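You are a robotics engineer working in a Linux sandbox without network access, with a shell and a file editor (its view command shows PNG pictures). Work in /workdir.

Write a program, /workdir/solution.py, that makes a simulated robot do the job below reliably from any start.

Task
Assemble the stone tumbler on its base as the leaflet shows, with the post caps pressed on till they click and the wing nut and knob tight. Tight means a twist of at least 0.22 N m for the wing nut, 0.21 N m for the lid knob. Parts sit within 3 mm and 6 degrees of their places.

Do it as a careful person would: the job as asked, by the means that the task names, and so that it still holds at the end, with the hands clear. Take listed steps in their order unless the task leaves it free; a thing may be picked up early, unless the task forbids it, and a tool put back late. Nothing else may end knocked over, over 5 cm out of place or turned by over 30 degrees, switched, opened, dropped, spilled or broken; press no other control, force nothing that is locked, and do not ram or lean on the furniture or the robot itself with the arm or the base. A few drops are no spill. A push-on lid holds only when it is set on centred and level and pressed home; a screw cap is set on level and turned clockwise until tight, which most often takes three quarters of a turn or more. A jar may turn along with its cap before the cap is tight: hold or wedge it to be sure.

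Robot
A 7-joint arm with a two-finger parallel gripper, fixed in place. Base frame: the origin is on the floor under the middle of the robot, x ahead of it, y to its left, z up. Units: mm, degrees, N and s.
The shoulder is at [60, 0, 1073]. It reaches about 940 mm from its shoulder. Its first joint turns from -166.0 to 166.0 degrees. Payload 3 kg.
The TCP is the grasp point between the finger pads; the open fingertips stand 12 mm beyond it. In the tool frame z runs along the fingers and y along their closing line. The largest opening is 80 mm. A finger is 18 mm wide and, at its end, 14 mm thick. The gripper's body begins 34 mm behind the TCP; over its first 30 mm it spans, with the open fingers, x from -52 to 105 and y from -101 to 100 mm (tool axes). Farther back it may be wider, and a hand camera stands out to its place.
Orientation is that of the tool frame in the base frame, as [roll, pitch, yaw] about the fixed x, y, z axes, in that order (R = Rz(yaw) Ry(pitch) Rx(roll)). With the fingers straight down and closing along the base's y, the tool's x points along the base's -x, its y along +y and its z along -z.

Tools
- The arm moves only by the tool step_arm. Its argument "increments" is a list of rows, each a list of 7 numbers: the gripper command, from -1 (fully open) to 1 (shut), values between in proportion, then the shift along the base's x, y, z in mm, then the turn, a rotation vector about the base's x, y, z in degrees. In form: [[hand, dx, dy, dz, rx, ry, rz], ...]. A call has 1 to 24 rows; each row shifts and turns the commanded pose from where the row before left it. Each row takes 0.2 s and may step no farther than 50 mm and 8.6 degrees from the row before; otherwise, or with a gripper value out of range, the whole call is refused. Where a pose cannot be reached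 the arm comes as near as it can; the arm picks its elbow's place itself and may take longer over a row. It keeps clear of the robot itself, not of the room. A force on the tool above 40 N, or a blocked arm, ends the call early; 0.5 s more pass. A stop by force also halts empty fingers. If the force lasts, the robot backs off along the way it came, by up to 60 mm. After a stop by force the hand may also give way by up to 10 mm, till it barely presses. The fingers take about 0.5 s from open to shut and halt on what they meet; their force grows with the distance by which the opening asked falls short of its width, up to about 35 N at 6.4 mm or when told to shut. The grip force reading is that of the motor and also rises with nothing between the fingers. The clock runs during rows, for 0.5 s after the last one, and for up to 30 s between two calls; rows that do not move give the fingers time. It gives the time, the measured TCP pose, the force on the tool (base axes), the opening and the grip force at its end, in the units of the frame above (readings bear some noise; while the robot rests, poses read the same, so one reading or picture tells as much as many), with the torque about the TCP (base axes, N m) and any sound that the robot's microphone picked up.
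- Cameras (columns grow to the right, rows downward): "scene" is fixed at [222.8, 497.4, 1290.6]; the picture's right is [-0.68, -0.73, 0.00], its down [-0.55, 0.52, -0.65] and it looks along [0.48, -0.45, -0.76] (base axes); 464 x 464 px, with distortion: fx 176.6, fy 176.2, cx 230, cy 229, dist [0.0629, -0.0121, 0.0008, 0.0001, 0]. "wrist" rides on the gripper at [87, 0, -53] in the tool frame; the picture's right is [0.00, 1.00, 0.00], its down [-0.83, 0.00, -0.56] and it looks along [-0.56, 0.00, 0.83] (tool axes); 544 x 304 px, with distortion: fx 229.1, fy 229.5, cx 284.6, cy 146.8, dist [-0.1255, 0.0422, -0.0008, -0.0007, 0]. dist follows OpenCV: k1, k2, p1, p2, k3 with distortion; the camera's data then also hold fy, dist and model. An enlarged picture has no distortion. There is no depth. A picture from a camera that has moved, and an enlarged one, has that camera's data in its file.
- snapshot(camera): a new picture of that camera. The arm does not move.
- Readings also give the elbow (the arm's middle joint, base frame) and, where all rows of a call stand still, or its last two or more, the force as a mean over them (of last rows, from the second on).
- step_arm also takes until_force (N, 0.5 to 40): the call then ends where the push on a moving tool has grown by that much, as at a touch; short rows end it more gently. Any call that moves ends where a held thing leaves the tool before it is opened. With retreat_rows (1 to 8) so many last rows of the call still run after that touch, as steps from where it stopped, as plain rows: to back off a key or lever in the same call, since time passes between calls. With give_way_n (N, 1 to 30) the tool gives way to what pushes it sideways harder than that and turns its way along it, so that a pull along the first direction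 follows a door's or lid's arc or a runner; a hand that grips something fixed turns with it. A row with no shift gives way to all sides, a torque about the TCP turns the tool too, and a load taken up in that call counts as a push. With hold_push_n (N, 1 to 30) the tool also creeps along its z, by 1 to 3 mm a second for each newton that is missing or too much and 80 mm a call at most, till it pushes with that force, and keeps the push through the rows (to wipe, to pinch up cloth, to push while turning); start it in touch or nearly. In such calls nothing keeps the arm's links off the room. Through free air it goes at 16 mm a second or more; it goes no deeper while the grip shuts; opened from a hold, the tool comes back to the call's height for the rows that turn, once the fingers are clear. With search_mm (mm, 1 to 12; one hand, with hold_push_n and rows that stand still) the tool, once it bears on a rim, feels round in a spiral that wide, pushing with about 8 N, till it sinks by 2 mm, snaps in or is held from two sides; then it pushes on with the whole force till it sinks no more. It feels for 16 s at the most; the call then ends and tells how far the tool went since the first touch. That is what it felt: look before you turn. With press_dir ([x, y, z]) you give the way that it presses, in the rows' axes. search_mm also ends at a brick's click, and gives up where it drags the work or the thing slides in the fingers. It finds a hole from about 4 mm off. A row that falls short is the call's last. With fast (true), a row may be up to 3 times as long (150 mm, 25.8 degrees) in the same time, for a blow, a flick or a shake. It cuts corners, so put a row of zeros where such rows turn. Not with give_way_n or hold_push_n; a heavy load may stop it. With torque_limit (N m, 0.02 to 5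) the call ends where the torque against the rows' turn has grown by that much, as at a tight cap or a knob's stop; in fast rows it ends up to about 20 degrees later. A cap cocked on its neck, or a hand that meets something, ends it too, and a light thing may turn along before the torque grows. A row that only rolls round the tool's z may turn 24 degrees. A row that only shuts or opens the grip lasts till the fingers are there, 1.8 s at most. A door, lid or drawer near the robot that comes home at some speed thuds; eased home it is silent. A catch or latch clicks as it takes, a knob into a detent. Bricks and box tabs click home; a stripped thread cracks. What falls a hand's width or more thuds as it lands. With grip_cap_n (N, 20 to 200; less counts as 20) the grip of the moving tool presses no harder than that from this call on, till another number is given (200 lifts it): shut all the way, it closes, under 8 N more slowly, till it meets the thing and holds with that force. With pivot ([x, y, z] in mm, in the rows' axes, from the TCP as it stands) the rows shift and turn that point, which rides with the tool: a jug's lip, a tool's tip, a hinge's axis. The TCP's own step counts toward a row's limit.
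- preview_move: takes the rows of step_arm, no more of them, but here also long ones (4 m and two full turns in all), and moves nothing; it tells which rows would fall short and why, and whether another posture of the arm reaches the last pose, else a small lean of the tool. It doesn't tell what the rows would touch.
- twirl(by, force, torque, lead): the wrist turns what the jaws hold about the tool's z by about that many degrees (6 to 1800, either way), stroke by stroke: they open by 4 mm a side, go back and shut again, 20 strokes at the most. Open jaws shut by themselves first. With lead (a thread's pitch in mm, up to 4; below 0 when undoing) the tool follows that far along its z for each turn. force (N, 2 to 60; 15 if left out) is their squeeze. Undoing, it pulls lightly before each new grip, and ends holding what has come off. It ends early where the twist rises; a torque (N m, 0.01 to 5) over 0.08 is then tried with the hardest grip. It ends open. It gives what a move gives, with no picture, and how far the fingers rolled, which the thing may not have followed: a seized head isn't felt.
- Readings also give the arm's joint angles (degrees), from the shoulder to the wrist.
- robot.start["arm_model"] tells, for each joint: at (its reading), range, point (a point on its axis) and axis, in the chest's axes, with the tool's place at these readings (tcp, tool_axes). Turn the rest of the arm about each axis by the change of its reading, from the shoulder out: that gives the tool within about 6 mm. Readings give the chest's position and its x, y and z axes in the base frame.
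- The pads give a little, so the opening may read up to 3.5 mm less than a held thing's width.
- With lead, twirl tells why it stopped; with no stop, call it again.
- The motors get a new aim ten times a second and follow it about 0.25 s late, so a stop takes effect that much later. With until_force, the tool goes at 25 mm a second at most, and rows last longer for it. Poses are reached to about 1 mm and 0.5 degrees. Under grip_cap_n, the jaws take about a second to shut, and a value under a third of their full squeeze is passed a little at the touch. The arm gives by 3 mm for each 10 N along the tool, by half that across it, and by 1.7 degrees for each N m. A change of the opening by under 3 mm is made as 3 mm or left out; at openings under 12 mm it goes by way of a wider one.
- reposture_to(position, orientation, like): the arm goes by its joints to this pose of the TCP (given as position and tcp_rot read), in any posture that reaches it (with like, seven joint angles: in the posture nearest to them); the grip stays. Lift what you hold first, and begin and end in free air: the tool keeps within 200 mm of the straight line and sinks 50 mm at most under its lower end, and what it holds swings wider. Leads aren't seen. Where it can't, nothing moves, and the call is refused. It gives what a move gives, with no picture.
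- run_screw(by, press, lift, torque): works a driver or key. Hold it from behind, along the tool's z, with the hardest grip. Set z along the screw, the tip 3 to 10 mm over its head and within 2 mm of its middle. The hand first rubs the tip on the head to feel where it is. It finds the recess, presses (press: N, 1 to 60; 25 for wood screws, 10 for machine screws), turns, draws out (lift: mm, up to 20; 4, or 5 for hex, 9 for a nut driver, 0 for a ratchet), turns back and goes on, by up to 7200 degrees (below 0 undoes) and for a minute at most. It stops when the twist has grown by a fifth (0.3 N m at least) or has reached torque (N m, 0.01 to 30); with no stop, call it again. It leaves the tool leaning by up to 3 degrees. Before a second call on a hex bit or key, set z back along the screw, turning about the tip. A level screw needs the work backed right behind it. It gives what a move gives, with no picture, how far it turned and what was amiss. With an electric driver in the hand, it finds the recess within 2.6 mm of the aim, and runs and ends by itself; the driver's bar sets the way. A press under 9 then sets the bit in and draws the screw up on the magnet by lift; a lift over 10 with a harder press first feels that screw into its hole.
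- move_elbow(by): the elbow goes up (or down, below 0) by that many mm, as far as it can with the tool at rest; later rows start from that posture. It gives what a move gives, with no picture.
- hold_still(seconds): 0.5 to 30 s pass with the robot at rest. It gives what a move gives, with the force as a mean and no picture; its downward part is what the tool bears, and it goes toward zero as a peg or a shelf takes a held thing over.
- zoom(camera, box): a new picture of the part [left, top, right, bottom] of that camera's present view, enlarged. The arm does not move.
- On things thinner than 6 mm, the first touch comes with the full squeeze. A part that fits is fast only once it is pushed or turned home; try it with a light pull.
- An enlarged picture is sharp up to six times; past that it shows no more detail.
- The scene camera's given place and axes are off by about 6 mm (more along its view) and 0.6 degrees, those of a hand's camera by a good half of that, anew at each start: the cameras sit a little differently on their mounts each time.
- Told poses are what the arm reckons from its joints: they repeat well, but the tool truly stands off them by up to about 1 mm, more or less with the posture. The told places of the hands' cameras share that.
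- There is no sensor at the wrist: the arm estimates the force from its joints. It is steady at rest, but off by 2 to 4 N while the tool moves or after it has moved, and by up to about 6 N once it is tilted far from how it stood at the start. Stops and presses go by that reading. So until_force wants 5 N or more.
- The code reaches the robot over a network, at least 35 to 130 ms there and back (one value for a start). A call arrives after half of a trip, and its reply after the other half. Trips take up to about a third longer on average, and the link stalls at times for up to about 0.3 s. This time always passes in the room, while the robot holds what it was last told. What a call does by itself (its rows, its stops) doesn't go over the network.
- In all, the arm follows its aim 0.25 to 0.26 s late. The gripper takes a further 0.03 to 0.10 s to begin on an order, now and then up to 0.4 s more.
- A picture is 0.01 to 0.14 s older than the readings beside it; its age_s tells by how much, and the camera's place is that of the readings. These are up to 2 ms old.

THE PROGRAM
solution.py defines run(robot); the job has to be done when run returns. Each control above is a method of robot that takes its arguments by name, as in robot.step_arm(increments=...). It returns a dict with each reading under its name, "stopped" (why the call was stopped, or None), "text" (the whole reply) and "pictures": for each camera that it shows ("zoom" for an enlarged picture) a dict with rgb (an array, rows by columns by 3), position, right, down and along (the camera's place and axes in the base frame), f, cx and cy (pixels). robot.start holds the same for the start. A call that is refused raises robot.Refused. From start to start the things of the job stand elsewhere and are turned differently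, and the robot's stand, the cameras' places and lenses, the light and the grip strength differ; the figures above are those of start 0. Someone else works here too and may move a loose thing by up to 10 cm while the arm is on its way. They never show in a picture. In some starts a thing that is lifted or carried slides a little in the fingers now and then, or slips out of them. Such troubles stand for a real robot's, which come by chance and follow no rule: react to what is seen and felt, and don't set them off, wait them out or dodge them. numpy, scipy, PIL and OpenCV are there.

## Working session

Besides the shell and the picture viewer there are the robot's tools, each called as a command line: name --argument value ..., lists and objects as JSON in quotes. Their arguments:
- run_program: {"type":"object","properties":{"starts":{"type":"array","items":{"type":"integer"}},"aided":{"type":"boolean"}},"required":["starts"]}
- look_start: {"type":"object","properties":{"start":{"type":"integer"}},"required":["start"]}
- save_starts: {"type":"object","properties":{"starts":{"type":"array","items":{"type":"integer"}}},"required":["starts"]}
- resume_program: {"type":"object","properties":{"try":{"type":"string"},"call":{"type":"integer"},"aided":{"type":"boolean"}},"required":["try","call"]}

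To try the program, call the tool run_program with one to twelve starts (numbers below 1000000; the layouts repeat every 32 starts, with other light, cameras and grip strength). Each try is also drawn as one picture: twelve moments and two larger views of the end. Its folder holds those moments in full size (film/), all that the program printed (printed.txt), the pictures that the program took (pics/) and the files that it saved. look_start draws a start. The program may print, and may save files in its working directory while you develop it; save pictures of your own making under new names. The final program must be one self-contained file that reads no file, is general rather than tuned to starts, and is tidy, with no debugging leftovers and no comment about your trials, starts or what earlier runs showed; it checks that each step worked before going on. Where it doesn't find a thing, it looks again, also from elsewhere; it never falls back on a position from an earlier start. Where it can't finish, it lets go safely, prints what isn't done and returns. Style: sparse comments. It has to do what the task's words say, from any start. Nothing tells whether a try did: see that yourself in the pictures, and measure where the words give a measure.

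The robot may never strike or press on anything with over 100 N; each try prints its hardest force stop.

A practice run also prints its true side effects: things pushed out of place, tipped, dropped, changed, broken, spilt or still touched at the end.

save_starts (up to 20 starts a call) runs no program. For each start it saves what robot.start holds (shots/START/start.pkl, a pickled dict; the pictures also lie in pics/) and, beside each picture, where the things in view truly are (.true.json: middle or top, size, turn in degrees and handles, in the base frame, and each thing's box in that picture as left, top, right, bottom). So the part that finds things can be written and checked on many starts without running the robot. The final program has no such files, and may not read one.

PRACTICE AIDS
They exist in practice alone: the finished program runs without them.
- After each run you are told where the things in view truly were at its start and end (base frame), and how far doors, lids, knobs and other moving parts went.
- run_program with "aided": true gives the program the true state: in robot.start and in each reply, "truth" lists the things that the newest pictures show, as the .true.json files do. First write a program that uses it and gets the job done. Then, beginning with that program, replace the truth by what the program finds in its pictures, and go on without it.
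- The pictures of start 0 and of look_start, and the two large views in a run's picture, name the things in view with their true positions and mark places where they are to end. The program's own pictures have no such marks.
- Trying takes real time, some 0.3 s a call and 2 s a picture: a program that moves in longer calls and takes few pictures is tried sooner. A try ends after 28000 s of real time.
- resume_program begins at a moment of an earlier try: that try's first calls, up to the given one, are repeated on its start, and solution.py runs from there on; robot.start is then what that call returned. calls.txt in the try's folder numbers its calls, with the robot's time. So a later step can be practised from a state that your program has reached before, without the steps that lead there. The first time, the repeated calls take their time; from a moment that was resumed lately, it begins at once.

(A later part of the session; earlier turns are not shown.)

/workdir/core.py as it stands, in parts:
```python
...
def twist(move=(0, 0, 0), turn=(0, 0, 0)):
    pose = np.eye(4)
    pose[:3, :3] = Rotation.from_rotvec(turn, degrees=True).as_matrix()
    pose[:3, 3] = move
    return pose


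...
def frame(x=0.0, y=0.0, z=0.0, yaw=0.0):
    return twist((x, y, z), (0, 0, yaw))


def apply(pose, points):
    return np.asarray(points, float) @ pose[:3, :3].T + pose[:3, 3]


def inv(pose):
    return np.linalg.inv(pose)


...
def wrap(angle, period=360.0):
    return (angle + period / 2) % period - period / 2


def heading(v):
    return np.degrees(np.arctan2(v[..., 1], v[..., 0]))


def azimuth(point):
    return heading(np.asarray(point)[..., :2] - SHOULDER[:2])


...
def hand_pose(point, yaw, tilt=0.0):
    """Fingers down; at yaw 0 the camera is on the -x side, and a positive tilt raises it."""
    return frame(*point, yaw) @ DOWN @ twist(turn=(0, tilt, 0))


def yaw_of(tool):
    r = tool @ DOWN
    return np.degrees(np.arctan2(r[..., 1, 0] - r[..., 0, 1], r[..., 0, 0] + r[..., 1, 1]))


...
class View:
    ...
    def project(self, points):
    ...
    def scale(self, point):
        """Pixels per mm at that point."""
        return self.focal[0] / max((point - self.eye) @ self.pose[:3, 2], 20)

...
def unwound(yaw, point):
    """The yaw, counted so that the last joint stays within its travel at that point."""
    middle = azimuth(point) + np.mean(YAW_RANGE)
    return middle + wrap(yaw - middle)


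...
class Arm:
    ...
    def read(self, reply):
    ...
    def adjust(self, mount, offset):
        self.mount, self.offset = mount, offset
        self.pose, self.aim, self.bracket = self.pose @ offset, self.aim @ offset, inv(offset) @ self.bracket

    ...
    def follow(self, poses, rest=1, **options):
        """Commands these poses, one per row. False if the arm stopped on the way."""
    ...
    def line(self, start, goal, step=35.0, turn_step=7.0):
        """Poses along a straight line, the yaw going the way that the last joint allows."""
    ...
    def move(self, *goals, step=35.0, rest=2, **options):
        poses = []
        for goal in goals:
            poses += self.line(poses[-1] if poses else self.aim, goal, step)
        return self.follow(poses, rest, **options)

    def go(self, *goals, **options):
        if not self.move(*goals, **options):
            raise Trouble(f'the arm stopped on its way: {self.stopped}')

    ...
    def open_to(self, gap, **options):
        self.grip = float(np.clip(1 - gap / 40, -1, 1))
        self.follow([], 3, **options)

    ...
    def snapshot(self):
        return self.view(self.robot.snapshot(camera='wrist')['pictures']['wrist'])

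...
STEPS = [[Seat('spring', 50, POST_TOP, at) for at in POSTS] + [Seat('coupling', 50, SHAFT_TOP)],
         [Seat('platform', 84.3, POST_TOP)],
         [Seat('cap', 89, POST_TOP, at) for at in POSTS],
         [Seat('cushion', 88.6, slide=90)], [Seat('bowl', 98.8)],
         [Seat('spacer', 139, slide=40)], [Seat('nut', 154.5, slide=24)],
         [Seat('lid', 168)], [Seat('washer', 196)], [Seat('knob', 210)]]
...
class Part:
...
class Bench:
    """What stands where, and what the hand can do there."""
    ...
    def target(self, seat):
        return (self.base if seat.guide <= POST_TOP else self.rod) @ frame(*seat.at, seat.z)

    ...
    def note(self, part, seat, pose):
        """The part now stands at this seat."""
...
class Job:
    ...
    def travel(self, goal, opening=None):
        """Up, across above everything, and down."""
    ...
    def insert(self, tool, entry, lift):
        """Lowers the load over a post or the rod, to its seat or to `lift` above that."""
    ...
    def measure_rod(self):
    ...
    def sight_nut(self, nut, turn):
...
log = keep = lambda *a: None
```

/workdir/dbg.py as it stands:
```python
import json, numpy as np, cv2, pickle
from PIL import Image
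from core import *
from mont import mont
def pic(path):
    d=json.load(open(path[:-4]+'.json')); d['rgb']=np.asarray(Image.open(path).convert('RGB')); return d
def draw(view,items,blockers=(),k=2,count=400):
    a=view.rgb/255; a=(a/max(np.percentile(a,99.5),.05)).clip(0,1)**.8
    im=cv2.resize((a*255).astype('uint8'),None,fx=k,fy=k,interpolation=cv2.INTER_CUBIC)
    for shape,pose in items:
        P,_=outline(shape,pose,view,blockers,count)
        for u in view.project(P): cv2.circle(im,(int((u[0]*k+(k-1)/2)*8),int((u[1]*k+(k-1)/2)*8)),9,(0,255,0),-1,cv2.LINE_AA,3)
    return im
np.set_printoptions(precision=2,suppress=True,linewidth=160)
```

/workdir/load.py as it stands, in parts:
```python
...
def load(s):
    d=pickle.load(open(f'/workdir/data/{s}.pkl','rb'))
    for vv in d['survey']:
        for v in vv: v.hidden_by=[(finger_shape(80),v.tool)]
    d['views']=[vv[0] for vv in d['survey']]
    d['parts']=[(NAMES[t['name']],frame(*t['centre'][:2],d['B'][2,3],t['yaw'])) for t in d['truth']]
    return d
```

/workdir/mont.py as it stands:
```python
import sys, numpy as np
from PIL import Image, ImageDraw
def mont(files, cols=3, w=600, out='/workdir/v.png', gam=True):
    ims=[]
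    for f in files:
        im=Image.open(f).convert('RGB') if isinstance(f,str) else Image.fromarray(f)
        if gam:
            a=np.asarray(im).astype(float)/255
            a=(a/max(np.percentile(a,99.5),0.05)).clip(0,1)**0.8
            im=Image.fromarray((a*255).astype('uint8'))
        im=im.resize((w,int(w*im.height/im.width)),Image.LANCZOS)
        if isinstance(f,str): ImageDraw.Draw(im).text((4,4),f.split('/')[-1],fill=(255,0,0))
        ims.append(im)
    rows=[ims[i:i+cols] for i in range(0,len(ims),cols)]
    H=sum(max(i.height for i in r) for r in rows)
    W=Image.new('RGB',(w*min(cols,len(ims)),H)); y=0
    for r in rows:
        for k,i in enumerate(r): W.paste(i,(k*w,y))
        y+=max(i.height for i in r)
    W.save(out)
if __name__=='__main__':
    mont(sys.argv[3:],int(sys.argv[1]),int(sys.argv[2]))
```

```bash
cd /workdir && grep -n -i -E "nut|creep|stroke|pop" runs/031_start5/log.txt runs/031_start5/printed.txt | cut -c1-200 | tail -32; grep -l -i pop runs/*/printed.txt; for r in 016 017 018 019 020 021; do echo == $r; tail -25 runs/${r}_start0/printed.txt | cut -c1-200; done | head -150
```

```text
runs/031_start5/log.txt:497:  creep -18.73 0.24 [ 2.28 10.98 -2.7 ]
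runs/031_start5/log.txt:498:  creep -22.73 0.26 [ 4.28 11.69 -4.26]
runs/031_start5/log.txt:499:  creep -26.73 0.24 [ 4.45 10.88 -2.06]
runs/031_start5/log.txt:500:  creep -30.73 0.25 [ 4.58 11.2  -4.7 ]
runs/031_start5/log.txt:501:  creep -34.73 0.29 [ 6.32 12.53 -3.68]
runs/031_start5/log.txt:502:  creep -38.73 0.25 [ 5.12 11.07 -3.1 ]
runs/031_start5/log.txt:503:  creep -42.73 0.30 [ 7.11 12.81 -3.22]
runs/031_start5/log.txt:504:  creep -46.73 0.22 [ 4.7  10.22 -3.49]
runs/031_start5/log.txt:505:  creep -50.73 0.27 [ 7.03 11.19 -3.56]
runs/031_start5/log.txt:506:  creep -54.73 0.27 [ 7.2  11.1  -3.09]
runs/031_start5/log.txt:507:  creep -58.73 0.32 [10.22 11.47 -4.04]
runs/031_start5/log.txt:508:  creep -62.73 0.31 [10.74 10.59 -4.19]
runs/031_start5/log.txt:509:  creep -66.73 0.34 [12.07 10.94 -4.8 ]
runs/031_start5/log.txt:510:  creep -70.73 0.35 [13.47 10.02 -4.09]
runs/031_start5/log.txt:511:  creep -74.73 0.33 [12.99  9.34 -3.77]
runs/031_start5/log.txt:512:  creep -78.73 0.39 [15.6   9.9  -3.53]
runs/031_start5/log.txt:513:  nut 150.61 -51.59 0.60 0.47
runs/031_start5/log.txt:515:  creep 112.08 0.08 [-3.28 -1.39 -0.92]
runs/031_start5/log.txt:516:  creep 108.08 0.18 [-7.37 -3.33  0.61]
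runs/031_start5/log.txt:517:  creep 104.08 0.30 [-12.28  -4.64   0.98]
runs/031_start5/log.txt:518:  creep 100.08 0.34 [-14.43  -4.03  -0.77]
runs/031_start5/log.txt:519:  creep 96.08 0.30 [-13.14  -0.6   -1.37]
runs/031_start5/log.txt:520:  creep 92.08 0.38 [-16.37  -0.96  -0.17]
runs/031_start5/log.txt:521:  creep 88.08 0.40 [-17.49   0.76   0.54]
runs/031_start5/log.txt:522:  creep 84.08 0.44 [-18.91   0.81   0.41]
runs/031_start5/log.txt:523:  creep 80.08 0.45 [-18.92   0.5   -0.85]
runs/031_start5/log.txt:524:  creep 76.08 0.49 [-20.15   3.47  -0.07]
runs/031_start5/log.txt:525:  creep 72.08 0.48 [-19.62   4.73   0.  ]
runs/031_start5/log.txt:526:  creep 68.08 0.45 [-18.01   3.61   0.63]
runs/031_start5/log.txt:527:  creep 64.08 0.52 [-20.3    8.11  -0.3 ]
runs/031_start5/log.txt:585:strokes: 7
runs/031_start5/log.txt:600:strokes: 5
== 016
-132 -126.5 0.140 t=848.0 p=[583.8 206.8 895.8] F=[ 5.47 -3.08  0.61] M=[0.1, 0.12, -0.09] gap=12.1 gf=2.7  
-135 -128.5 0.120 t=849.4 p=[583.3 207.4 895.9] F=[ 4.74 -2.69 -0.49] M=[-0.13, -0.19, -0.05] gap=12.1 gf=2.7  
-138 -130.1 0.136 t=850.7 p=[582.8 207.8 896. ] F=[ 5.47 -2.98 -0.5 ] M=[-0.06, -0.09, -0.07] gap=12.2 gf=3.3  
-141 -134.1 0.159 t=852.1 p=[581.3 208.5 895.9] F=[ 5.77 -4.02  1.33] M=[-0.01, 0.05, 0.05] gap=12.2 gf=3.2  
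-144 -136.1 0.184 t=853.4 p=[581.1 209.4 896. ] F=[ 5.69 -5.94  1.79] M=[0.04, 0.09, -0.06] gap=12.4 gf=4.1  
-147 -138.8 0.187 t=854.8 p=[580.3 210.1 895.8] F=[ 4.41 -7.2   2.33] M=[0.09, -0.06, -0.16] gap=12.3 gf=3.3  
-150 -139.0 0.180 t=855.5 p=[580.2 210.1 895.8] F=[ 3.9 -7.2  2.6] M=[0.1, -0.07, -0.16] gap=12.3 gf=3.7 out of reach, approached as far as the arm can {'out of reach, approached as far as the arm can
-153 -139.1 0.178 t=856.3 p=[580.2 210.2 895.8] F=[ 3.8 -7.2  2.6] M=[0.1, -0.05, -0.17] gap=12.3 gf=3.7 out of reach, approached as far as the arm can {'out of reach, approached as far as the arm can
Traceback (most recent call last):
  File "solution.py", line 20, in run
    psi-=3; a.follow([wing(psi,z+18)],3); st(a,f'{psi:.0f} {heading(a.point-R[:3,3]):.1f} {tq(a):.3f}')
            ~~~~~~~~^^^^^^^^^^^^^^^^^^^^
  File "/workdir/core.py", line 455, in follow
    self.read(self.robot.step_arm(increments=rows, **options))
              ~~~~~~~~~~~~~~~~~~~^^^^^^^^^^^^^^^^^^^^^^^^^^^^
Refused: row 1 steps farther than a row can; nothing moved
== 017
-6 13.0 0.195 t=894.3 p=[618.5 229.8 896.1] F=[ 6.12 10.56 -0.58] M=[0.16, -0.05, 0.04] gap=12.7 gf=5.3  
-10 9.5 0.224 t=895.6 p=[618.8 228.5 896.1] F=[ 7.15 11.58  0.39] M=[0.1, -0.13, -0.17] gap=12.9 gf=5.7  
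-14 4.7 0.250 t=897.0 p=[618.9 226.7 896.1] F=[ 9.43 12.3  -0.63] M=[0.31, 0.1, 0.07] gap=13.1 gf=7.5  
-18 0.8 0.240 t=898.3 p=[619.  225.2 896.2] F=[ 8.69 11.15 -1.09] M=[-0.05, 0.06, -0.17] gap=12.9 gf=6.5  
-22 -2.9 0.274 t=899.7 p=[618.9 223.8 896.2] F=[10.41 12.09 -0.2 ] M=[0.06, -0.29, -0.02] gap=13.2 gf=7.4  
-26 -7.1 0.278 t=901.0 p=[619.  222.2 896. ] F=[13.64 11.08 -1.08] M=[0.03, -0.15, -0.06] gap=13.3 gf=7.8  
-30 -11.1 0.268 t=902.4 p=[618.7 220.7 896.1] F=[15.69  9.41 -2.46] M=[0.24, -0.11, -0.23] gap=13.5 gf=8.6  
-34 -15.7 0.312 t=903.7 p=[618.2 219.  896.2] F=[16.62 10.2  -1.67] M=[0.02, -0.26, -0.23] gap=13.8 gf=8.7  
-38 -20.2 0.343 t=905.1 p=[617.9 217.3 896.3] F=[16.61 10.48 -2.24] M=[0.13, -0.12, -0.12] gap=13.8 gf=9.2  
-42 -24.2 0.398 t=906.4 p=[617.2 215.9 895.9] F=[19.94 10.94 -3.14] M=[-0.03, -0.18, -0.22] gap=14.3 gf=11.1  
-46 -28.0 0.412 t=907.8 p=[616.8 214.5 896.2] F=[21.93  9.37 -3.33] M=[0.09, -0.22, -0.05] gap=14.3 gf=10.9  
-50 -32.5 0.456 t=909.1 p=[615.9 213.  896.2] F=[24.92  8.55 -3.33] M=[0.23, -0.08, -0.24] gap=14.7 gf=12.5  
-54 -36.5 0.450 t=910.5 p=[615.2 211.6 896.2] F=[23.    8.01 -3.71] M=[0.05, -0.24, -0.24] gap=14.5 gf=11.1  
-58 -41.2 0.493 t=911.9 p=[614.1 210.1 896.3] F=[25.3   6.99 -4.85] M=[0.16, -0.18, -0.21] gap=14.8 gf=12.6  
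-62 -44.8 0.491 t=913.2 p=[613.2 209.  896.4] F=[25.56  5.28 -3.27] M=[0.06, 0.0, -0.19] gap=14.8 gf=12.0  
-66 -49.8 0.574 t=914.6 p=[611.8 207.6 896.3] F=[27.72  6.45 -4.63] M=[0.03, -0.11, -0.22] gap=15.1 gf=14.1  
-70 -52.6 0.576 t=915.9 p=[611.1 206.7 896.3] F=[29.25  3.16 -5.57] M=[-0.03, -0.04, -0.38] gap=15.3 gf=14.0  
-74 -57.8 0.604 t=917.3 p=[609.4 205.5 896.3] F=[28.7   3.89 -4.22] M=[0.08, -0.24, -0.09] gap=15.4 gf=14.7  
-78 -61.8 0.650 t=918.6 p=[608.1 204.6 896.4] F=[30.43  2.96 -5.21] M=[0.18, -0.1, -0.13] gap=15.5 gf=15.1  
-82 -64.7 0.620 t=920.5 p=[607.2 203.7 896.3] F=[28.48  1.62  0.12] M=[-0.06, -0.23, -0.21] gap=14.2 gf=15.3  
-86 -67.7 0.687 t=921.8 p=[606.1 203.2 896.6] F=[31.31  0.87 -5.61] M=[0.18, -0.23, -0.31] gap=14.3 gf=15.7  
-90 -71.9 0.683 t=923.2 p=[604.5 202.5 896.4] F=[30.94 -1.34 -2.08] M=[-0.12, -0.22, -0.23] gap=14.4 gf=15.8  
-94 -75.6 0.728 t=924.5 p=[603.1 202.  896.6] F=[32.24 -1.78 -2.17] M=[-0.11, -0.17, -0.16] gap=14.5 gf=15.7  
-98 -79.3 0.734 t=925.9 p=[601.6 201.7 896.6] F=[32.32 -3.65 -3.49] M=[0.19, -0.06, -0.16] gap=14.4 gf=16.1  
-102 -82.6 0.766 t=927.3 p=[600.3 201.1 896.5] F=[32.8  -4.82 -2.34] M=[0.01, -0.2, -0.35] gap=14.4 gf=16.5  
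== 018
 open t=983.5 p=[ 605.   230.3 1044.6] F=[-0.47  0.62  1.21] M=[0.07, 0.11, 0.0] gap=36.0 gf=0.0  {'stops so far': '3, the hardest at 46 N'}
  z [597.2  224.95 924.57  -0.     0.    -0.1 ] 0.10990911731358292
knob at [ 502.24 -116.79  730.      0.     -0.      0.  ] 0.62
 down t=1000.2 p=[ 502.  -116.1  743.5] F=[-0.7 -0.2  0.8] M=[0.06, -0.13, 0.01] gap=46.0 gf=0.1  {'stops so far': '3, the hardest at 46 N'}
 shut t=1001.6 p=[ 502.  -116.2  743.4] F=[-0.65 -0.18  0.85] M=[0.07, -0.13, 0.03] gap=30.6 gf=34.8  {'stops so far': '3, the hardest at 46 N'}
 up t=1003.5 p=[ 502.5 -116.5  768.1] F=[-0.37 -0.47 -0.19] M=[0.05, 0.18, -0.09] gap=30.6 gf=34.6  {'stops so far': '3, the hardest at 46 N'}
  in hand change [-4.1  -0.29  2.65 -0.12  1.96  0.25] 0.83
  in hand change [-3.5  -0.27  2.21 -0.41  2.51  0.26] 0.78
  err [ 0.13  0.14  0.3  -0.4  -0.3  -0.4 ]
 low t=1017.5 p=[596.6 225.  956.5] F=[-1.   0.1  0.7] M=[-0.04, -0.06, -0.05] gap=30.6 gf=35.0 stopped in row 8: the force on the tool changed by as much as was aske {'stops so far': '3, the hardest 
    part [ 0.1  -0.02  7.    0.4  -0.3   0.4 ]
t: 1017.5
position: [596.6, 225.0, 956.5]
tcp_rot: [179.6, 0.7, -119.6]
ft_force: [-1.0, 0.1, 0.7]
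moment: [-0.04, -0.06, -0.05]
finger_gap: 30.6
gripper_force: 35.0
joint angles: [21.7, 13.4, 0.9, 119.0, 0.7, 47.2, -38.3]
elbow: [201.9, 58.1, 1360.9]
joints allow a turn about the tool's z of: [160.0, -180.0]
chest position: [0.1, 0.0, 1072.7]
chest axes: [[1.0, 0.0, 0.0], [0.0, 1.0, 0.0], [0.0, 0.0, 1.0]]
stops so far: 3, the hardest at 46 N
stopped in row 8: the force on the tool changed by as much as was asked; the commanded pose now lies on the row's line, as far along as the tool got
== 019
 t=995.1 p=[447.6 453.2 877.7] F=[-0.37 -0.34  0.63] M=[-0.01, -0.1, -0.06] gap=35.4 gf=34.2  
  in hand change [-1.07 -0.72  1.   -0.08  0.39  0.17] 0.81
 t=997.5 p=[448.5 453.6 763. ] F=[-0.14 -0.37  0.01] M=[0.07, 0.04, 0.01] gap=35.4 gf=34.6  
 t=999.5 p=[448.5 454.  753.6] F=[-0.7  0.7  0.5] M=[-0.11, 0.07, -0.06] gap=35.4 gf=34.9 stopped in row 7: the force on the tool changed by as much as was aske {'stopped in row 7': "the force on the 
 open t=1000.9 p=[448.5 454.  753.6] F=[-0.62  0.5   0.67] M=[-0.1, 0.11, -0.05] gap=50.4 gf=0.1  
lid at [448.88 453.53 730.    -0.     0.     0.  ] 0.74
 down t=1009.2 p=[448.8 453.8 752.7] F=[-0.1 -0.4  0.9] M=[0.09, -0.03, -0.03] gap=56.4 gf=0.0  
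 shut t=1010.6 p=[448.8 453.7 753.2] F=[ 0.16 -0.29  0.65] M=[0.08, 0.05, -0.08] gap=35.4 gf=35.1  
 up t=1012.5 p=[448.9 453.6 778.2] F=[-0.3  -0.26  0.32] M=[0.2, -0.21, -0.02] gap=35.4 gf=35.2  
  in hand change [-0.93 -0.79  1.11 -0.05  0.27  0.15] 0.82
 t=1014.7 p=[448.8 454.  878.1] F=[ 0.47 -0.55 -0.1 ] M=[0.14, 0.09, -0.21] gap=35.4 gf=34.9  
  in hand change [-0.98 -0.81  1.06 -0.07  0.36  0.16] 0.8
 t=1017.1 p=[448.9 453.9 762.9] F=[-0.27  0.2  -0.77] M=[0.09, -0.11, -0.03] gap=35.4 gf=35.1  
 t=1019.2 p=[449.2 454.2 752.7] F=[ 0.  -1.4  1.9] M=[0.0, -0.1, -0.06] gap=35.4 gf=35.1 stopped in row 8: the force on the tool changed by as much as was aske {'stopped in row 8': "the force on the t
 open t=1020.5 p=[449.2 454.2 752.7] F=[ 0.25 -0.11  1.24] M=[-0.17, 0.02, -0.07] gap=50.4 gf=0.1  
lid at [449.67 453.82 730.    -0.     0.     0.  ] 0.76
 down t=1030.8 p=[449.9 454.  753.5] F=[ 0.9 -0.4  1. ] M=[0.08, 0.26, -0.02] gap=56.4 gf=0.1  
 shut t=1032.2 p=[449.8 454.  753.5] F=[ 0.8  -0.69  1.42] M=[0.04, 0.18, 0.11] gap=35.4 gf=35.2  
 up t=1034.1 p=[449.4 454.7 778.7] F=[ 0.93  0.15 -0.48] M=[0.07, 0.08, -0.21] gap=35.4 gf=34.9  
  in hand change [-0.75 -1.08  1.29 -0.05  0.28  0.12] 0.83
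 t=1036.3 p=[449.5 454.5 878.4] F=[-0.97 -0.13 -0.52] M=[0.05, -0.03, 0.02] gap=35.4 gf=34.7  
  in hand change [-0.84 -1.1   1.23 -0.05  0.39  0.14] 0.81
 t=1038.7 p=[449.7 454.5 763.4] F=[ 0.43  0.   -0.02] M=[-0.1, 0.06, -0.09] gap=35.4 gf=35.3  
 t=1040.8 p=[450.6 454.6 753.7] F=[-0.1 -1.1 -0.2] M=[0.09, 0.04, 0.01] gap=35.4 gf=35.2 stopped in row 8: the force on the tool changed by as much as was aske {'stopped in row 8': "the force on the t
 open t=1042.0 p=[450.7 454.6 753.7] F=[-0.43 -1.39  0.55] M=[0.09, 0.04, 0.02] gap=50.4 gf=0.0  
== 020
  err [-0.3   0.63  0.2   0.2   0.2  -0.  ]
 low t=959.3 p=[597.5 224.3 920.9] F=[-1.68 -1.19  6.43] M=[0.04, 0.02, -0.18] gap=35.1 gf=34.4  
    part [ 0.17  0.76 -0.3  -0.08  0.06  0.  ]
 open t=960.9 p=[597.4 224.3 920.9] F=[0.6  0.16 0.76] M=[-0.07, -0.02, -0.14] gap=50.0 gf=0.1  
  z [596.65 223.69 896.45   0.    -0.   -30.  ] 0.5506693697382836
washer at [482.49 190.42 730.    -0.     0.     0.  ] 0.85
 down t=975.4 p=[484.6 190.1 745.1] F=[-1.   0.7  1.5] M=[-0.16, 0.11, -0.06] gap=40.1 gf=0.1  
 shut t=976.8 p=[484.6 190.1 745.1] F=[-1.01  0.66  1.45] M=[-0.14, 0.1, -0.05] gap=22.9 gf=35.4  
 up t=978.7 p=[484.2 190.  770.3] F=[-2.01  0.55  0.66] M=[0.08, -0.1, -0.11] gap=22.9 gf=34.3  
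  in hand change [ 0.09 -1.7   0.33 -0.45  0.32 -0.39] 0.71
  in hand change [ 0.95 -1.3  -0.25 -0.32  0.72 -1.03] 0.6
  err [-0.05  0.22  0.02 -0.17  0.2   0.09]
 low t=990.7 p=[598.7 224.2 940.8] F=[-1.1 -0.1  1.5] M=[0.03, -0.02, -0.14] gap=22.9 gf=35.1 stopped in row 13: the force on the tool changed by as much as was ask {'stopped in row 13': "the force on
    part [ 0.01  0.76 -0.3   0.12 -0.07 -0.07]
 open t=992.1 p=[598.7 224.2 940.8] F=[-0.89 -0.01  0.83] M=[0.04, -0.01, -0.13] gap=35.9 gf=0.0  
  z [596.57 222.97 926.08   0.     0.    -0.  ] 0.8206663511108047
knob at [ 501.88 -116.56  730.      0.     -0.     -0.  ] 0.61
 down t=1007.4 p=[ 502.  -116.2  743.8] F=[-0.4  0.1  0.1] M=[0.03, -0.11, 0.08] gap=45.9 gf=0.0  
 shut t=1008.7 p=[ 501.9 -116.3  743.6] F=[-0.44  0.09  0.14] M=[0.05, -0.1, 0.08] gap=30.6 gf=34.5  
 up t=1010.6 p=[ 501.8 -116.3  767.4] F=[ 0.24  0.35 -0.37] M=[0.11, 0.08, -0.13] gap=30.6 gf=35.3  
  in hand change [-3.86 -0.59  2.26 -0.1   1.96  0.52] 0.82
  in hand change [-3.7  -0.53  2.11 -0.02  2.33  0.41] 0.8
  err [ 0.81 -0.76  0.4   0.1   0.1   0.1 ]
 low t=1024.6 p=[596.5 223.3 953.1] F=[-0.5  0.   0.7] M=[0.06, 0.06, 0.17] gap=30.6 gf=34.9 stopped in row 9: the force on the tool changed by as much as was aske {'stopped in row 9': "the force on t
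    part [-0.63 -0.53  3.3   0.    0.1  -0.1 ]
== 021
moment: [-0.01, -0.04, 0.05]
finger_gap: 0.0
gripper_force: 25.1
joint angles: [14.8, 11.8, 8.1, 117.7, -2.2, 50.9, -35.9]
elbow: [196.9, 47.9, 1366.0]
chest position: [0.2, -0.1, 1073.1]
chest axes: [[1.0, 0.0, 0.0], [0.0, 1.0, 0.0], [0.0, 0.0, 1.0]]
fingers rolled: 0.0
strokes: 0
stopped: the jaws are shut, and hold nothing
t: 1030.6
position: [596.3, 222.8, 978.7]
tcp_rot: [179.9, -0.3, -120.1]
ft_force: [-0.5, 0.9, 0.8]
mean force: [-0.49, 0.84, 0.81]
moment: [-0.01, -0.06, 0.06]
finger_gap: 0.0
gripper_force: 26.2
joint angles: [14.8, 11.8, 8.1, 117.7, -2.2, 50.9, -35.9]
```

```bash
cd /workdir && cat bases.py | head -30; cat exp.py | head -60; grep -h "^cal" runs/031_start5/log.txt; grep -n "  nut " runs/031_start5/log.txt | head -20; grep -n zoom runs/031_start5/calls.txt | tail -32 | tr '\n' ';'; grep -n "Setback\|!" runs/031_start5/log.txt | cut -c1-150
```

```text
BASES={0:(597,225,0),1:(654,-190,-45),2:(600,329,0),3:(672,-160,-45),4:(600,221,0),5:(594,224,0),6:(645,317,0),7:(591,365,0),8:(600,338,0),9:(345,575,45),10:(660,335,0),11:(675,242,0),12:(261,572,45),13:(648,215,0),14:(495,326,0),15:(705,116,0)}
NAMES={'drive coupling':'coupling','coil spring':'spring','bowl platform':'platform','bowl cushion':'cushion','tumbler bowl':'bowl','steel spacer':'spacer','bowl lid':'lid','nylon washer':'washer','post cap':'cap','wing nut':'nut','lid knob':'knob'}
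from dbg import *
B=frame(597.75,224.3,730,-0.1)
TR={'coupling':[frame(406,40,730,-154)],'spring':[frame(524,30,730),frame(461,331,730),frame(580,379,730),frame(413,138,730)],'platform':[frame(648,-36,730,118)],'cushion':[frame(483,-38,730)],'bowl':[frame(634,498,730)],'spacer':[frame(539,96,730)],'lid':[frame(447,454,730)],'washer':[frame(483,192,730)],'cap':[frame(703,317,730),frame(468,64,730),frame(452,104,730),frame(380,-7,730)],'nut':[frame(655,92,730,-16)],'knob':[frame(504,-116,730)]}
SZ={'coupling':(22,33),'spring':(11,34),'platform':(95,20),'cushion':(29,10),'bowl':(76,75),'spacer':(16,10),'lid':(77,28),'washer':(14,10),'cap':(11,20),'nut':(24,19),'knob':(18,18)}
n=[0]
def save(view,items,tag):
    n[0]+=1; cv2.imwrite(f'd{n[0]:03d}_{tag}.png',draw(view,items)[...,::-1])
def mk(robot,grip=-1):
    if 'wrist' not in robot.start['pictures'] or 'position' not in robot.start:
        r=robot.hold_still(seconds=0.5); r['pictures']=robot.snapshot(camera='wrist')['pictures']; robot.start=r
    a=Arm(robot); a.mount=twist((1.3,3.41,-2.17),(.39,0,0)); a.grip=grip; return a
def st(a,tag=''):
    r=a.reply; ex={k:v for k,v in r.items() if k not in('stopped','text','t','position','tcp_rot','ft_force','mean force','moment','finger_gap','gripper_force','joint angles','elbow','chest position','chest axes','pictures','truth',"joints allow a turn about the tool's z of")}
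    print(f"{tag} t={r['t']} p={a.point} F={a.force} M={r['moment']} gap={a.gap} gf={r['gripper_force']} {(a.stopped or '')[:70]} {ex or ''}")
def bounds(kind,pose,m=5):
    r,h=SZ[kind]; return apply(pose,np.vstack([circle(r+m,-m/2),circle(r+m,h+m/2)]))
def travel(a,goal,z=960):
    up=a.aim.copy(); up[2,3]=max(z,up[2,3]); g=goal.copy(); g[2,3]=max(z,goal[2,3]); a.move(up,g,goal)
def pick(a,kind,pose,G,gap,z=900,hover=55):
    S=SHAPES[kind]; a.grip=1-gap/40
    travel(a,raised(pose@G,hover),z)
    v=a.zoom(bounds(kind,pose,8))
    p,s=best_match(S,[frame(x,y)@pose for x in span(4,.7) for y in span(4,.7)],[v],step=.7)
    f=Fit(S,p,[v],(3,3,0,0,0,3 if kind in('coupling','platform','nut') else 0),reach=.8); save(v,[(S,f.pose)],kind+'_table')
    print(kind,'at',untwist(f.pose),round(f.quality,2))
    g=f.pose@G; a.move(raised(g,12)); a.move(g,step=3,until_force=8); a.settle(g,.4); st(a,' down')
    held=inv(a.pose)@f.pose
    a.open_to(0); st(a,' shut'); a.move(raised(a.aim,25),step=12); st(a,' up')
    return inhand(a,kind,held)
def inhand(a,kind,held):
    S=SHAPES[kind]; v=a.zoom(bounds(kind,a.pose@held,4))
    f=Fit(S,v.tool@held,[v],(1.5,.5,1.5,1,3,2),about=v.tool,reach=1.); save(v,[(S,f.pose)],kind+'_hand')
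    h=inv(v.tool)@f.pose; print('  in hand change',untwist(h@inv(held)),round(f.quality,2)); return h
def place(a,kind,held,target,entry,z=900,force=8,stop=None):
    travel(a,raised(target@inv(held),entry+8),z); held=inhand(a,kind,held); g=target@inv(held)
    a.move(raised(g,entry+2),step=4); a.settle(raised(g,entry+2)); print('  err',untwist(inv(raised(g,entry+2))@a.pose))
    off=a.aim[:3,3]-a.point
    a.move(raised(a.aim,-(entry+2)-2 if stop is None else -(entry+2)+stop),step=1.5,until_force=force); st(a,' in'); print('  part',untwist(inv(target)@a.pose@held))
    return held
def let_go(a,gap,up=40):
    a.open_to(gap); st(a,' open'); a.move(raised(a.aim,up))
def tr(a,name):
    v=a.snapshot()
def pick0(a,kind,pose,G,gap,z=900,hover=55):
    S=SHAPES[kind]; a.grip=1-gap/40
    travel(a,raised(pose@G,hover),z)
    v=a.zoom(bounds(kind,pose,8))
    p,s=best_match(S,[frame(x,y)@pose for x in span(4,.7) for y in span(4,.7)],[v],step=.7)
    f=Fit(S,p,[v],(3,3,0,0,0,3 if kind in('coupling','platform','nut') else 0),reach=.8); save(v,[(S,f.pose)],kind+'_table')
    print(kind,'at',untwist(f.pose),round(f.quality,2))
    g=f.pose@G; a.move(raised(g,12)); a.move(g,step=3,until_force=8); a.settle(g,.4); st(a,' down')
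    held=inv(a.pose)@f.pose
    a.open_to(0); st(a,' shut'); a.move(raised(a.aim,25),step=12); st(a,' up')
    inhand(a,kind,held); return held
def over(a,kind,held,target,entry,z=900):
    travel(a,raised(target@inv(held),entry+8),z); inhand(a,kind,held); g=target@inv(held)
    a.move(raised(g,entry+2),step=4); a.settle(raised(g,entry+2)); print('  err',untwist(inv(raised(g,entry+2))@a.pose))
def part(a,held,target,tag=''):
    st(a,tag); print('    part',untwist(inv(target)@a.pose@held))
def look(a,kind,T,tag,yaw=0,free=(.1,.1,4,0,0,0)):
cal [  2.3    0.9   10.55  -0.31  -0.01   0.24 599.07 225.65 728.52   0.05] 3.62 1.23 []
cal [  2.37   2.13   8.81  -0.27  -0.05   0.32 599.03 225.64 730.48  -0.04] 3.99 1.29 [-0.88  0.72  0.06 -0.79  0.73  0.02]
281:  nut 156.78 28.66 0.57 0.43
304:  nut 156.62 -68.98 0.56 0.44
306:  nut 157.07 -57.63 0.59 0.42
335:  nut 156.66 -67.69 0.58 0.44
337:  nut 158.02 -62.62 0.49 0.38
339:  nut 156.25 -62.64 0.54 0.41
361:  nut 156.13 -67.82 0.59 0.43
393:  nut 155.37 -70.76 0.63 0.41
395:  nut 154.99 -61.78 0.49 0.34
401:  nut 154.52 -69.39 0.63 0.41
403:  nut 154.04 -55.33 0.50 0.35
446:  nut 152.82 -69.15 0.62 0.41
485:  nut 153.41 -70.71 0.63 0.41
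513:  nut 150.61 -51.59 0.60 0.47
509:509 906.3 s zoom;520:520 924.6 s zoom;523:523 932.7 s zoom;526:526 940.8 s zoom;557:557 989.0 s zoom;568:568 1014.6 s zoom;605:605 1073.5 s zoom;616:616 1099.1 s zoom;627:627 1125.1 s zoom;657:657 1175.6 s zoom;697:697 1238.1 s zoom;708:708 1263.7 s zoom;723:723 1295.3 s zoom;734:734 1321.1 s zoom;785:785 1397.4 s zoom;832:832 1468.4 s zoom;868:868 1526.4 s zoom;890:890 1561.2 s zoom;898:898 1570.6 s zoom;901:901 1577.4 s zoom;912:912 1596.0 s zoom;915:915 1604.1 s zoom;918:918 1613.0 s zoom;926:926 1622.2 s zoom;928:928 1627.4 s zoom;957:957 1665.4 s zoom;960:960 1673.5 s zoom;963:963 1681.2 s zoom;970:970 1689.6 s zoom;973:973 1696.4 s zoom;981:981 1818.0 s zoom;984:984 1826.0 s zoom;122:   ! 221 step_arm None snap [648.3, 275.6, 834.9] []
139:   ! 245 step_arm None snap [548.9, 175.0, 835.0] []
173:PRINT Setback: the cap does not go onto its place.
207:   ! 392 step_arm None snap [548.3, 275.0, 834.9] []
224:   ! 416 step_arm None snap [647.1, 173.0, 836.3] []
586:   ! 978 twirl the twist at the wrist rose to the torque asked for  [598.6, 224.8, 950.6] []
```

```bash
cd /workdir && sed -n 262,285p runs/031_start5/log.txt | cut -c1-170; sed -n 515,530p runs/031_start5/calls.txt | tr '\n' ';'; cat dbg.py | head -30
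cat > res.py <<'E'
import core, devrun, pickle
from core import *
from devrun import log, keep
def resumed(robot, cal, offset, upto):
    r=robot.hold_still(seconds=0.5); r['pictures']=robot.snapshot(camera='wrist')['pictures']; robot.start=r
    job=Job(robot); a=job.arm; a.grip=1-a.gap/40
    a.adjust(twist(cal[:3],cal[3:6]),frame(*offset)); b=job.bench=Bench(frame(*cal[6:]))
    for step in STEPS[:upto]:
        for s in step:
            p=Part(s.kind,b.base); b.loose.append(p); b.note(p,s,b.target(s))
    return job
def st(a,tag='',c=None):
    r=a.reply; log(tag,f"t={r['t']:.0f} p={a.point} yaw={yaw_of(a.pose):.1f} F={a.force} M={r['moment']} gap={a.gap} gf={r['gripper_force']} {(a.stopped or '')[:60]}")
def truth(robot,names=('wing nut','bowl platform','post cap')):
    r=robot.snapshot(camera='wrist'); log('   truth',[(t['name'][-4:],t['centre'],t['yaw']) for t in r.get('truth',[]) if t['name'] in names])
E
cat > solution.py <<'E'
import sys; sys.path.insert(0,'/workdir')
import devrun
from res import *
def main(robot):
    job=resumed(robot,[2.37,2.13,8.81,-0.27,-0.05,0.32,599.03,225.64,730.48,-0.04],(-0.83,0.72),7)
    a,b=job.arm,job.bench; nut=b.fitted[-1]
    truth(robot); job.measure_rod(); truth(robot)
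    c=apply(b.rod,(0,0,149)); az=azimuth(c)
    G=hand_pose((-3,0,5.5),0,-27)@frame(z=-12)
    W=lambda yaw,dz=0: frame(*c+(0,0,dz),yaw)@G
    nut.pose=frame(*c+(0,0,5.5),28.6)
    job.travel(W(az,45),28); job.sight_nut(nut,90); truth(robot)
    y=az-90+(heading(nut.pose[:2,0])-az+90)%180
    a.go(W(y,45)); job.sight_nut(nut,20)
    a.go(W(y,25)); job.sight_nut(nut,20); st(a,'hover')
    a.move(W(y),step=2,until_force=7); st(a,'down'); job.sight_nut(nut,20)
    a.open_to(0); st(a,'shut')
    while y>az-90:
        a.follow([W(y-k*7.5) for k in (1,2,3,4)],3,until_force=10,torque_limit=0.4); y-=30; st(a,'turn')
        if a.stopped: break
    job.sight_nut(nut,90); truth(robot)
    a.open_to(28); st(a,'open')
    for d in ((0,0,-4),(7,0,0),(-7,0,0)):
        a.move(frame(*c,y)@frame(*d)@G,step=1,until_force=5); st(a,f'probe {d} {(inv(frame(*c,y))@a.pose@inv(G))[:3,3]}'); a.move(W(y),step=3)
def run(robot): devrun.run(robot,main)
E
```

```text
   # 57 [([599.0, 224.0, 971.0], 0)]
  put spacer@[0 0] lift 29.12 at [ 0.35  0.2  28.2  -0.09  0.05 -0.1 ] [ 0.32  1.33 -0.38]
  seated [-0.67 -0.59  0.18  0.18 -0.17 -0.  ] 0.80 0.61
   # 58 [([597.0, 224.0, 874.0], 0)]
   # 59 [([597.0, 224.0, 874.0], 0)]
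  rod [  0.02  -0.57 213.58] 0.50 0.39
GRASP nut 1.16 tilt 0.00 nut@[0 0] 883.50
confirm nut [-0.15  0.87 -1.49] 0.78 0.38 0.80
   # 60 [([437.0, -52.0, 739.0], 0)]
  gap 18.00 [-0.03  2.46 -1.3 ]
  held [ 0.77  0.05 -0.61  0.05  0.36  0.03] 0.79
   # 61 [([437.0, -53.0, 740.0], 0)]
  held [ 0.41  0.03 -0.35  0.11  0.36  0.09] 0.73
   # 62 [([598.0, 224.0, 974.0], 0)]
  put nut@[0 0] lift 13.70 at [ 0.23 -0.5  12.5  -0.1   0.1   0.09] [ 1.13  3.37 -0.08]
  seated [-0.52 -0.57  0.17 -0.28 -0.03  0.57] 0.65 0.70
   # 63 [([598.0, 224.0, 894.0], 0)]
   # 64 [([598.0, 224.0, 894.0], 0)]
  rod [ -0.52  -1.9  213.64] 0.48 0.20
  nut 156.78 28.66 0.57 0.43
   # 65 [([598.0, 224.0, 894.0], 0)]
  creep 0.29 0.09 [ 0.97  4.17 -1.72]
  creep -3.71 0.08 [-0.23  3.4  -2.64]
  creep -7.71 0.10 [ 0.68  4.46 -2.93]
515 914.8 s step_arm;516 917.6 s step_arm;517 919.2 s step_arm;518 920.6 s step_arm;519 924.6 s step_arm;520 924.6 s zoom;521 930.0 s step_arm;522 932.6 s step_arm;523 932.7 s zoom;524 939.1 s step_arm;525 940.7 s step_arm;526 940.8 s zoom;527 942.3 s step_arm;528 944.7 s step_arm;529 946.1 s step_arm;530 948.0 s step_arm;import json, numpy as np, cv2, pickle
from PIL import Image
from core import *
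from mont import mont
def pic(path):
    d=json.load(open(path[:-4]+'.json')); d['rgb']=np.asarray(Image.open(path).convert('RGB')); return d
def draw(view,items,blockers=(),k=2,count=400):
    a=view.rgb/255; a=(a/max(np.percentile(a,99.5),.05)).clip(0,1)**.8
    im=cv2.resize((a*255).astype('uint8'),None,fx=k,fy=k,interpolation=cv2.INTER_CUBIC)
    for shape,pose in items:
        P,_=outline(shape,pose,view,blockers,count)
        for u in view.project(P): cv2.circle(im,(int((u[0]*k+(k-1)/2)*8),int((u[1]*k+(k-1)/2)*8)),9,(0,255,0),-1,cv2.LINE_AA,3)
    return im
np.set_printoptions(precision=2,suppress=True,linewidth=160)
```

resume_program --try "031_start5" --call 523 --aided true

```text
start 5: the program ran to its end; ended at 980 s after 34 calls; force stops 0; side effects: none; picture: runs/034_start5/film.png
truly, at the start (base frame, mm): drive coupling middle [775.0, 210.0, 746.0], turned 96.0 degrees; coil spring middle [501.0, 362.0, 747.0], turned -132.0 degrees; coil spring middle [741.0, 254.0, 747.0], turned -86.0 degrees; coil spring middle [684.0, 109.0, 747.0], turned -136.0 degrees; coil spring middle [727.0, 196.0, 747.0], turned -52.0 degrees; bowl platform middle [645.0, -65.0, 794.0], turned 176.0 degrees; bowl cushion middle [513.0, -31.0, 735.0], turned 5.0 degrees; tumbler bowl middle [692.0, 411.0, 767.0], turned 65.0 degrees; steel spacer middle [499.0, 84.0, 735.0], turned -111.0 degrees; bowl lid middle [452.0, 556.0, 744.0], turned -98.0 degrees; nylon washer middle [415.0, 318.0, 735.0], turned -85.0 degrees; post cap middle [558.0, 350.0, 740.0], turned 46.0 degrees; post cap middle [410.0, 197.0, 740.0], turned 161.0 degrees; post cap middle [458.0, 229.0, 740.0], turned -144.0 degrees; post cap middle [398.0, 19.0,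 740.0], turned -121.0 degrees; wing nut middle [437.0, -52.0, 739.0], turned -147.0 degrees
truly, at the end (base frame, mm): bowl platform middle [598.0, 225.0, 878.0], turned 179.0 degrees; tumbler bowl middle [598.0, 225.0, 866.0], turned -93.0 degrees; bowl lid middle [452.0, 556.0, 744.0], turned -98.0 degrees; nylon washer middle [415.0, 318.0, 735.0], turned -85.0 degrees; post cap middle [648.0, 275.0, 830.0], turned 171.0 degrees; post cap middle [548.0, 275.0, 829.0], turned -149.0 degrees; lid knob middle [451.0, -114.0, 739.0], turned -154.0 degrees; leaflet middle [930.0, 479.0, 863.0], turned -88.0 degrees
```

```bash
cd /workdir; cat runs/034_start5/log.txt | cut -c1-260; cd runs/034_start5; python3 ../../mont.py 3 426 d00[0-9]*
```

```text
   truth [('form', [598.0, 224.0, 878.0], -180.0), (' cap', [648.0, 175.0, 829.0], 137.0), (' cap', [648.0, 275.0, 829.0], 171.0), (' cap', [548.0, 175.0, 829.0], -143.0), (' cap', [548.0, 275.0, 829.0], -149.0), (' nut', [598.0, 224.0, 894.0], -150.0)]
  rod [-0.46 -0.85] 0.52 0.38
   # 0 
  rod [-0.   -1.06] 0.58 0.40
   # 1 
  rod at [ 0.   -1.04]
   truth [('form', [598.0, 224.0, 878.0], -180.0), (' cap', [648.0, 175.0, 829.0], 137.0), (' cap', [648.0, 275.0, 829.0], 171.0), (' cap', [548.0, 175.0, 829.0], -143.0), (' cap', [548.0, 275.0, 829.0], -149.0), (' nut', [598.0, 224.0, 894.0], -150.0)]
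  nut 154.17 29.53 0.56 0.58
   # 2 [([598.0, 224.0, 894.0], 0)]
   truth [('form', [598.0, 224.0, 878.0], -180.0), (' cap', [648.0, 175.0, 829.0], 137.0), (' cap', [648.0, 275.0, 829.0], 171.0), (' cap', [548.0, 175.0, 829.0], -143.0), (' cap', [548.0, 275.0, 829.0], -149.0), (' nut', [598.0, 224.0, 894.0], -150.0)]
  nut 154.31 30.07 0.61 0.66
   # 3 [([598.0, 224.0, 894.0], 0)]
  nut 154.34 30.42 0.62 0.63
   # 4 [([598.0, 224.0, 894.0], 0)]
hover t=952 p=[591.59 220.39 920.27] yaw=29.5 F=[-0.86  0.98 -1.63] M=[0.03, -0.25, 0.09] gap=28.2 gf=0.2 
down t=957 p=[591.69 219.89 895.67] yaw=29.5 F=[-0.41 -1.35 -1.03] M=[0.32, -0.17, 0.17] gap=28.2 gf=0.0 
  nut 146.34 -9.58 0.00 0.00
   # 5 [([598.0, 224.0, 894.0], 0)]
shut t=959 p=[591.29 220.69 895.97] yaw=29.6 F=[-0.06  1.12 -2.95] M=[0.25, -0.14, 0.13] gap=18.0 gf=37.8 
turn t=961 p=[590.74 224.52 895.98] yaw=-0.3 F=[-0.7   4.84 -1.38] M=[-0.07, -0.32, -0.02] gap=18.0 gf=38.5 
turn t=963 p=[591.1  228.44 895.68] yaw=-30.6 F=[-0.2   1.34 -1.97] M=[-0.11, -0.36, -0.11] gap=18.0 gf=38.3 
turn t=965 p=[594.59 231.41 895.58] yaw=-60.3 F=[ 0.92  0.76 -1.47] M=[-0.05, -0.23, -0.1] gap=18.0 gf=37.8 
turn t=967 p=[599.01 232.95 895.48] yaw=-90.4 F=[ 0.91  0.75 -2.16] M=[-0.31, -0.06, -0.08] gap=18.0 gf=37.8 
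  nut 138.34 -119.58 0.00 0.00
   # 6 [([598.0, 225.0, 894.0], 0)]
   truth [('form', [598.0, 225.0, 878.0], 179.0), (' cap', [648.0, 175.0, 829.0], 137.0), (' cap', [648.0, 275.0, 830.0], 171.0), (' cap', [548.0, 175.0, 829.0], -143.0), (' cap', [548.0, 275.0, 829.0], -149.0), (' nut', [598.0, 225.0, 894.0], 91.0)]
open t=968 p=[599.01 232.95 895.47] yaw=-90.4 F=[ 0.95  1.96 -2.59] M=[-0.34, -0.03, -0.05] gap=27.9 gf=0.1 
probe (0, 0, -4) [ 0.42 -0.14 -3.78] t=970 p=[599.01 232.65 891.88] yaw=-90.4 F=[-0.37  2.11 -1.25] M=[-0.13, -0.13, 0.01] gap=27.9 gf=0.1 
probe (7, 0, 0) [ 7.02  0.22 -0.08] t=974 p=[599.31 226.05 895.58] yaw=-90.4 F=[-0.74  2.81 -2.11] M=[-0.13, -0.05, 0.13] gap=27.9 gf=0.1 
probe (-7, 0, 0) [-6.77 -0.6   0.32] t=978 p=[598.61 239.85 895.98] yaw=-90.4 F=[ 1.51  0.34 -1.76] M=[0.02, -0.14, -0.09] gap=27.9 gf=0.0 
real 67 {'hold_still': [1, 0.9], 'snapshot': [5, 4.5], 'step_arm': [21, 53.8], 'zoom': [7, 3.8000000000000003]}
```

View /workdir/v.png

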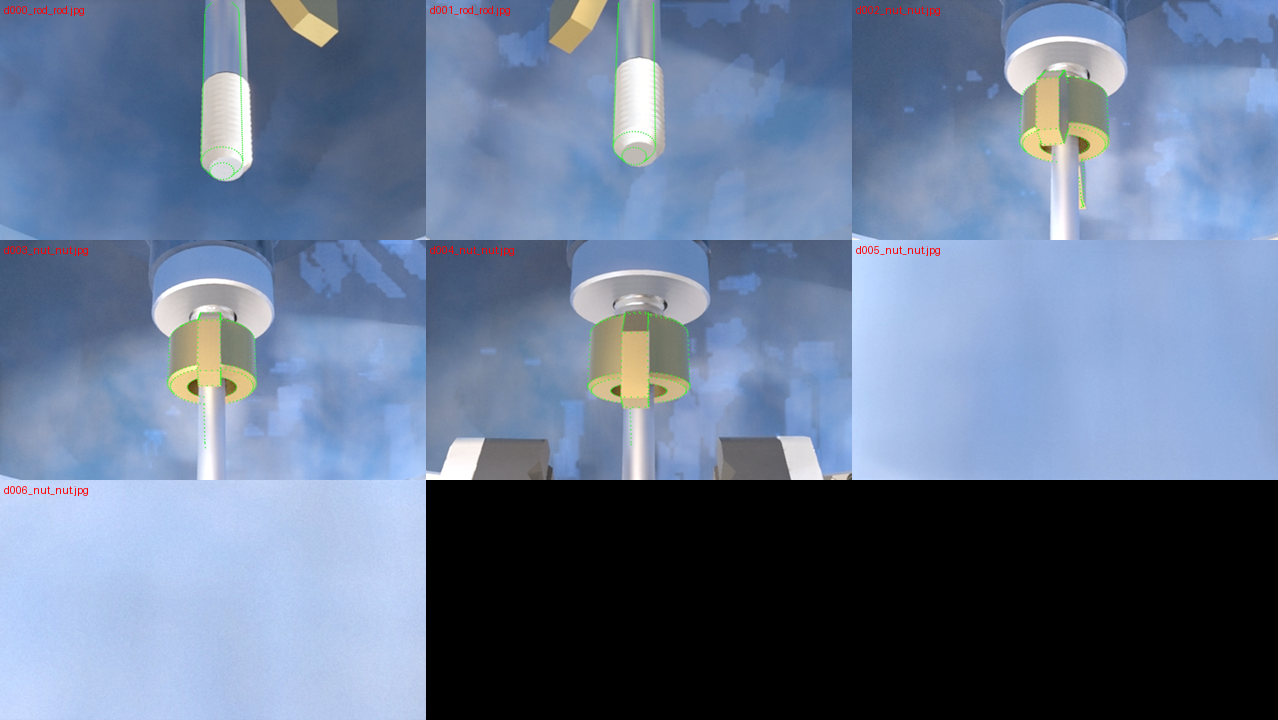

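```bash
cd /workdir && cat > solution.py <<'E'
import sys; sys.path.insert(0,'/workdir')
import devrun
from res import *
def main(robot):
    job=resumed(robot,[2.37,2.13,8.81,-0.27,-0.05,0.32,599.03,225.64,730.48,-0.04],(-0.83,0.72),7)
    a,b=job.arm,job.bench; nut=b.fitted[-1]
    job.measure_rod()
    c=apply(b.rod,(0,0,149)); az=azimuth(c)
    G=hand_pose((-3,0,5.5),0,-27)@frame(z=-12)
    W=lambda yaw,dz=0: frame(*c+(0,0,dz),yaw)@G
    orbit=lambda y0,y1,dz=0:[W(y,dz) for y in np.linspace(y0,y1,int(abs(y1-y0)/8.4)+2)[1:]]
    def Mz(n=4):
        out=[]
        for _ in range(n):
            a.use2=a.read(robot.hold_still(seconds=0.5)); out.append(a.reply['moment'][2]+np.cross(a.point-c,a.force)[2]/1000)
        return np.round(out,2)
    nut.pose=frame(*c+(0,0,5.5),28.6)
    job.travel(W(az,25),28); job.sight_nut(nut,90)
    end=az-90; at=az
    for stroke in range(15):
        y=end+30+(heading(nut.pose[:2,0])-end-30)%180
        a.follow(orbit(at,y,25),3); job.sight_nut(nut,30); y+=wrap(heading(nut.pose[:2,0])-y,180)-12
        a.follow(a.line(a.aim,W(y,20))+a.line(W(y,20),W(y),4),2,until_force=8); st(a,'down')
        a.open_to(0); st(a,'shut')
        a.follow(orbit(y,end),2,until_force=9,torque_limit=0.3); st(a,f'stroke {stroke}'); log('   Mz',Mz())
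        at=unwound(yaw_of(a.pose),c); done=False
        if a.stopped or stroke>11:
            truth(robot,('wing nut','steel spacer','post cap'))
            while at>end-15:
                at-=10; a.follow(a.line(a.aim,W(at)),3); st(a,'creep'); m=Mz(); log('   Mz',m,m.mean()); truth(robot,('wing nut','steel spacer'))
                if m.mean()>0.55 or np.hypot(*a.force[:2])>14: done=True; break
        nut.pose=frame(*nut.pose[:3,3],at+12)
        a.open_to(28); st(a,'open'); 
        if a.stopped or done or stroke>10: log('   Mz',Mz())
        a.go(W(at,25),rest=0)
        if done: break
    job.sight_nut(nut,30); truth(robot,('wing nut','steel spacer','post cap'))
def run(robot): devrun.run(robot,main)
E
python3 - <<'E'
import pickle,cv2,numpy as np,core
K=pickle.load(open('runs/034_start5/kept.pkl','rb'))[:2]+[k for k in pickle.load(open('runs/033_start13/kept.pkl','rb')) if k['tag']=='rod'][:4]
ims=[]
for k in K:
    v=k['view']; u=v.project(k['pose'][:3,3]).astype(int); print(v.scale(k['pose'][:3,3]))
    c=np.pad(v.rgb,((200,200),(200,200),(0,0)))[u[1]+200-150:u[1]+200+30,u[0]+200-50:u[0]+200+50]
    ims.append(cv2.resize(c,None,fx=2.1,fy=2.1,interpolation=cv2.INTER_CUBIC))
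cv2.imwrite('v.png',np.hstack(ims)[...,::-1])
E
```

```text
10.959607843313481
11.136274678847169
10.969060610450171
10.953142684476012
11.025680739896444
11.054139386236765
```

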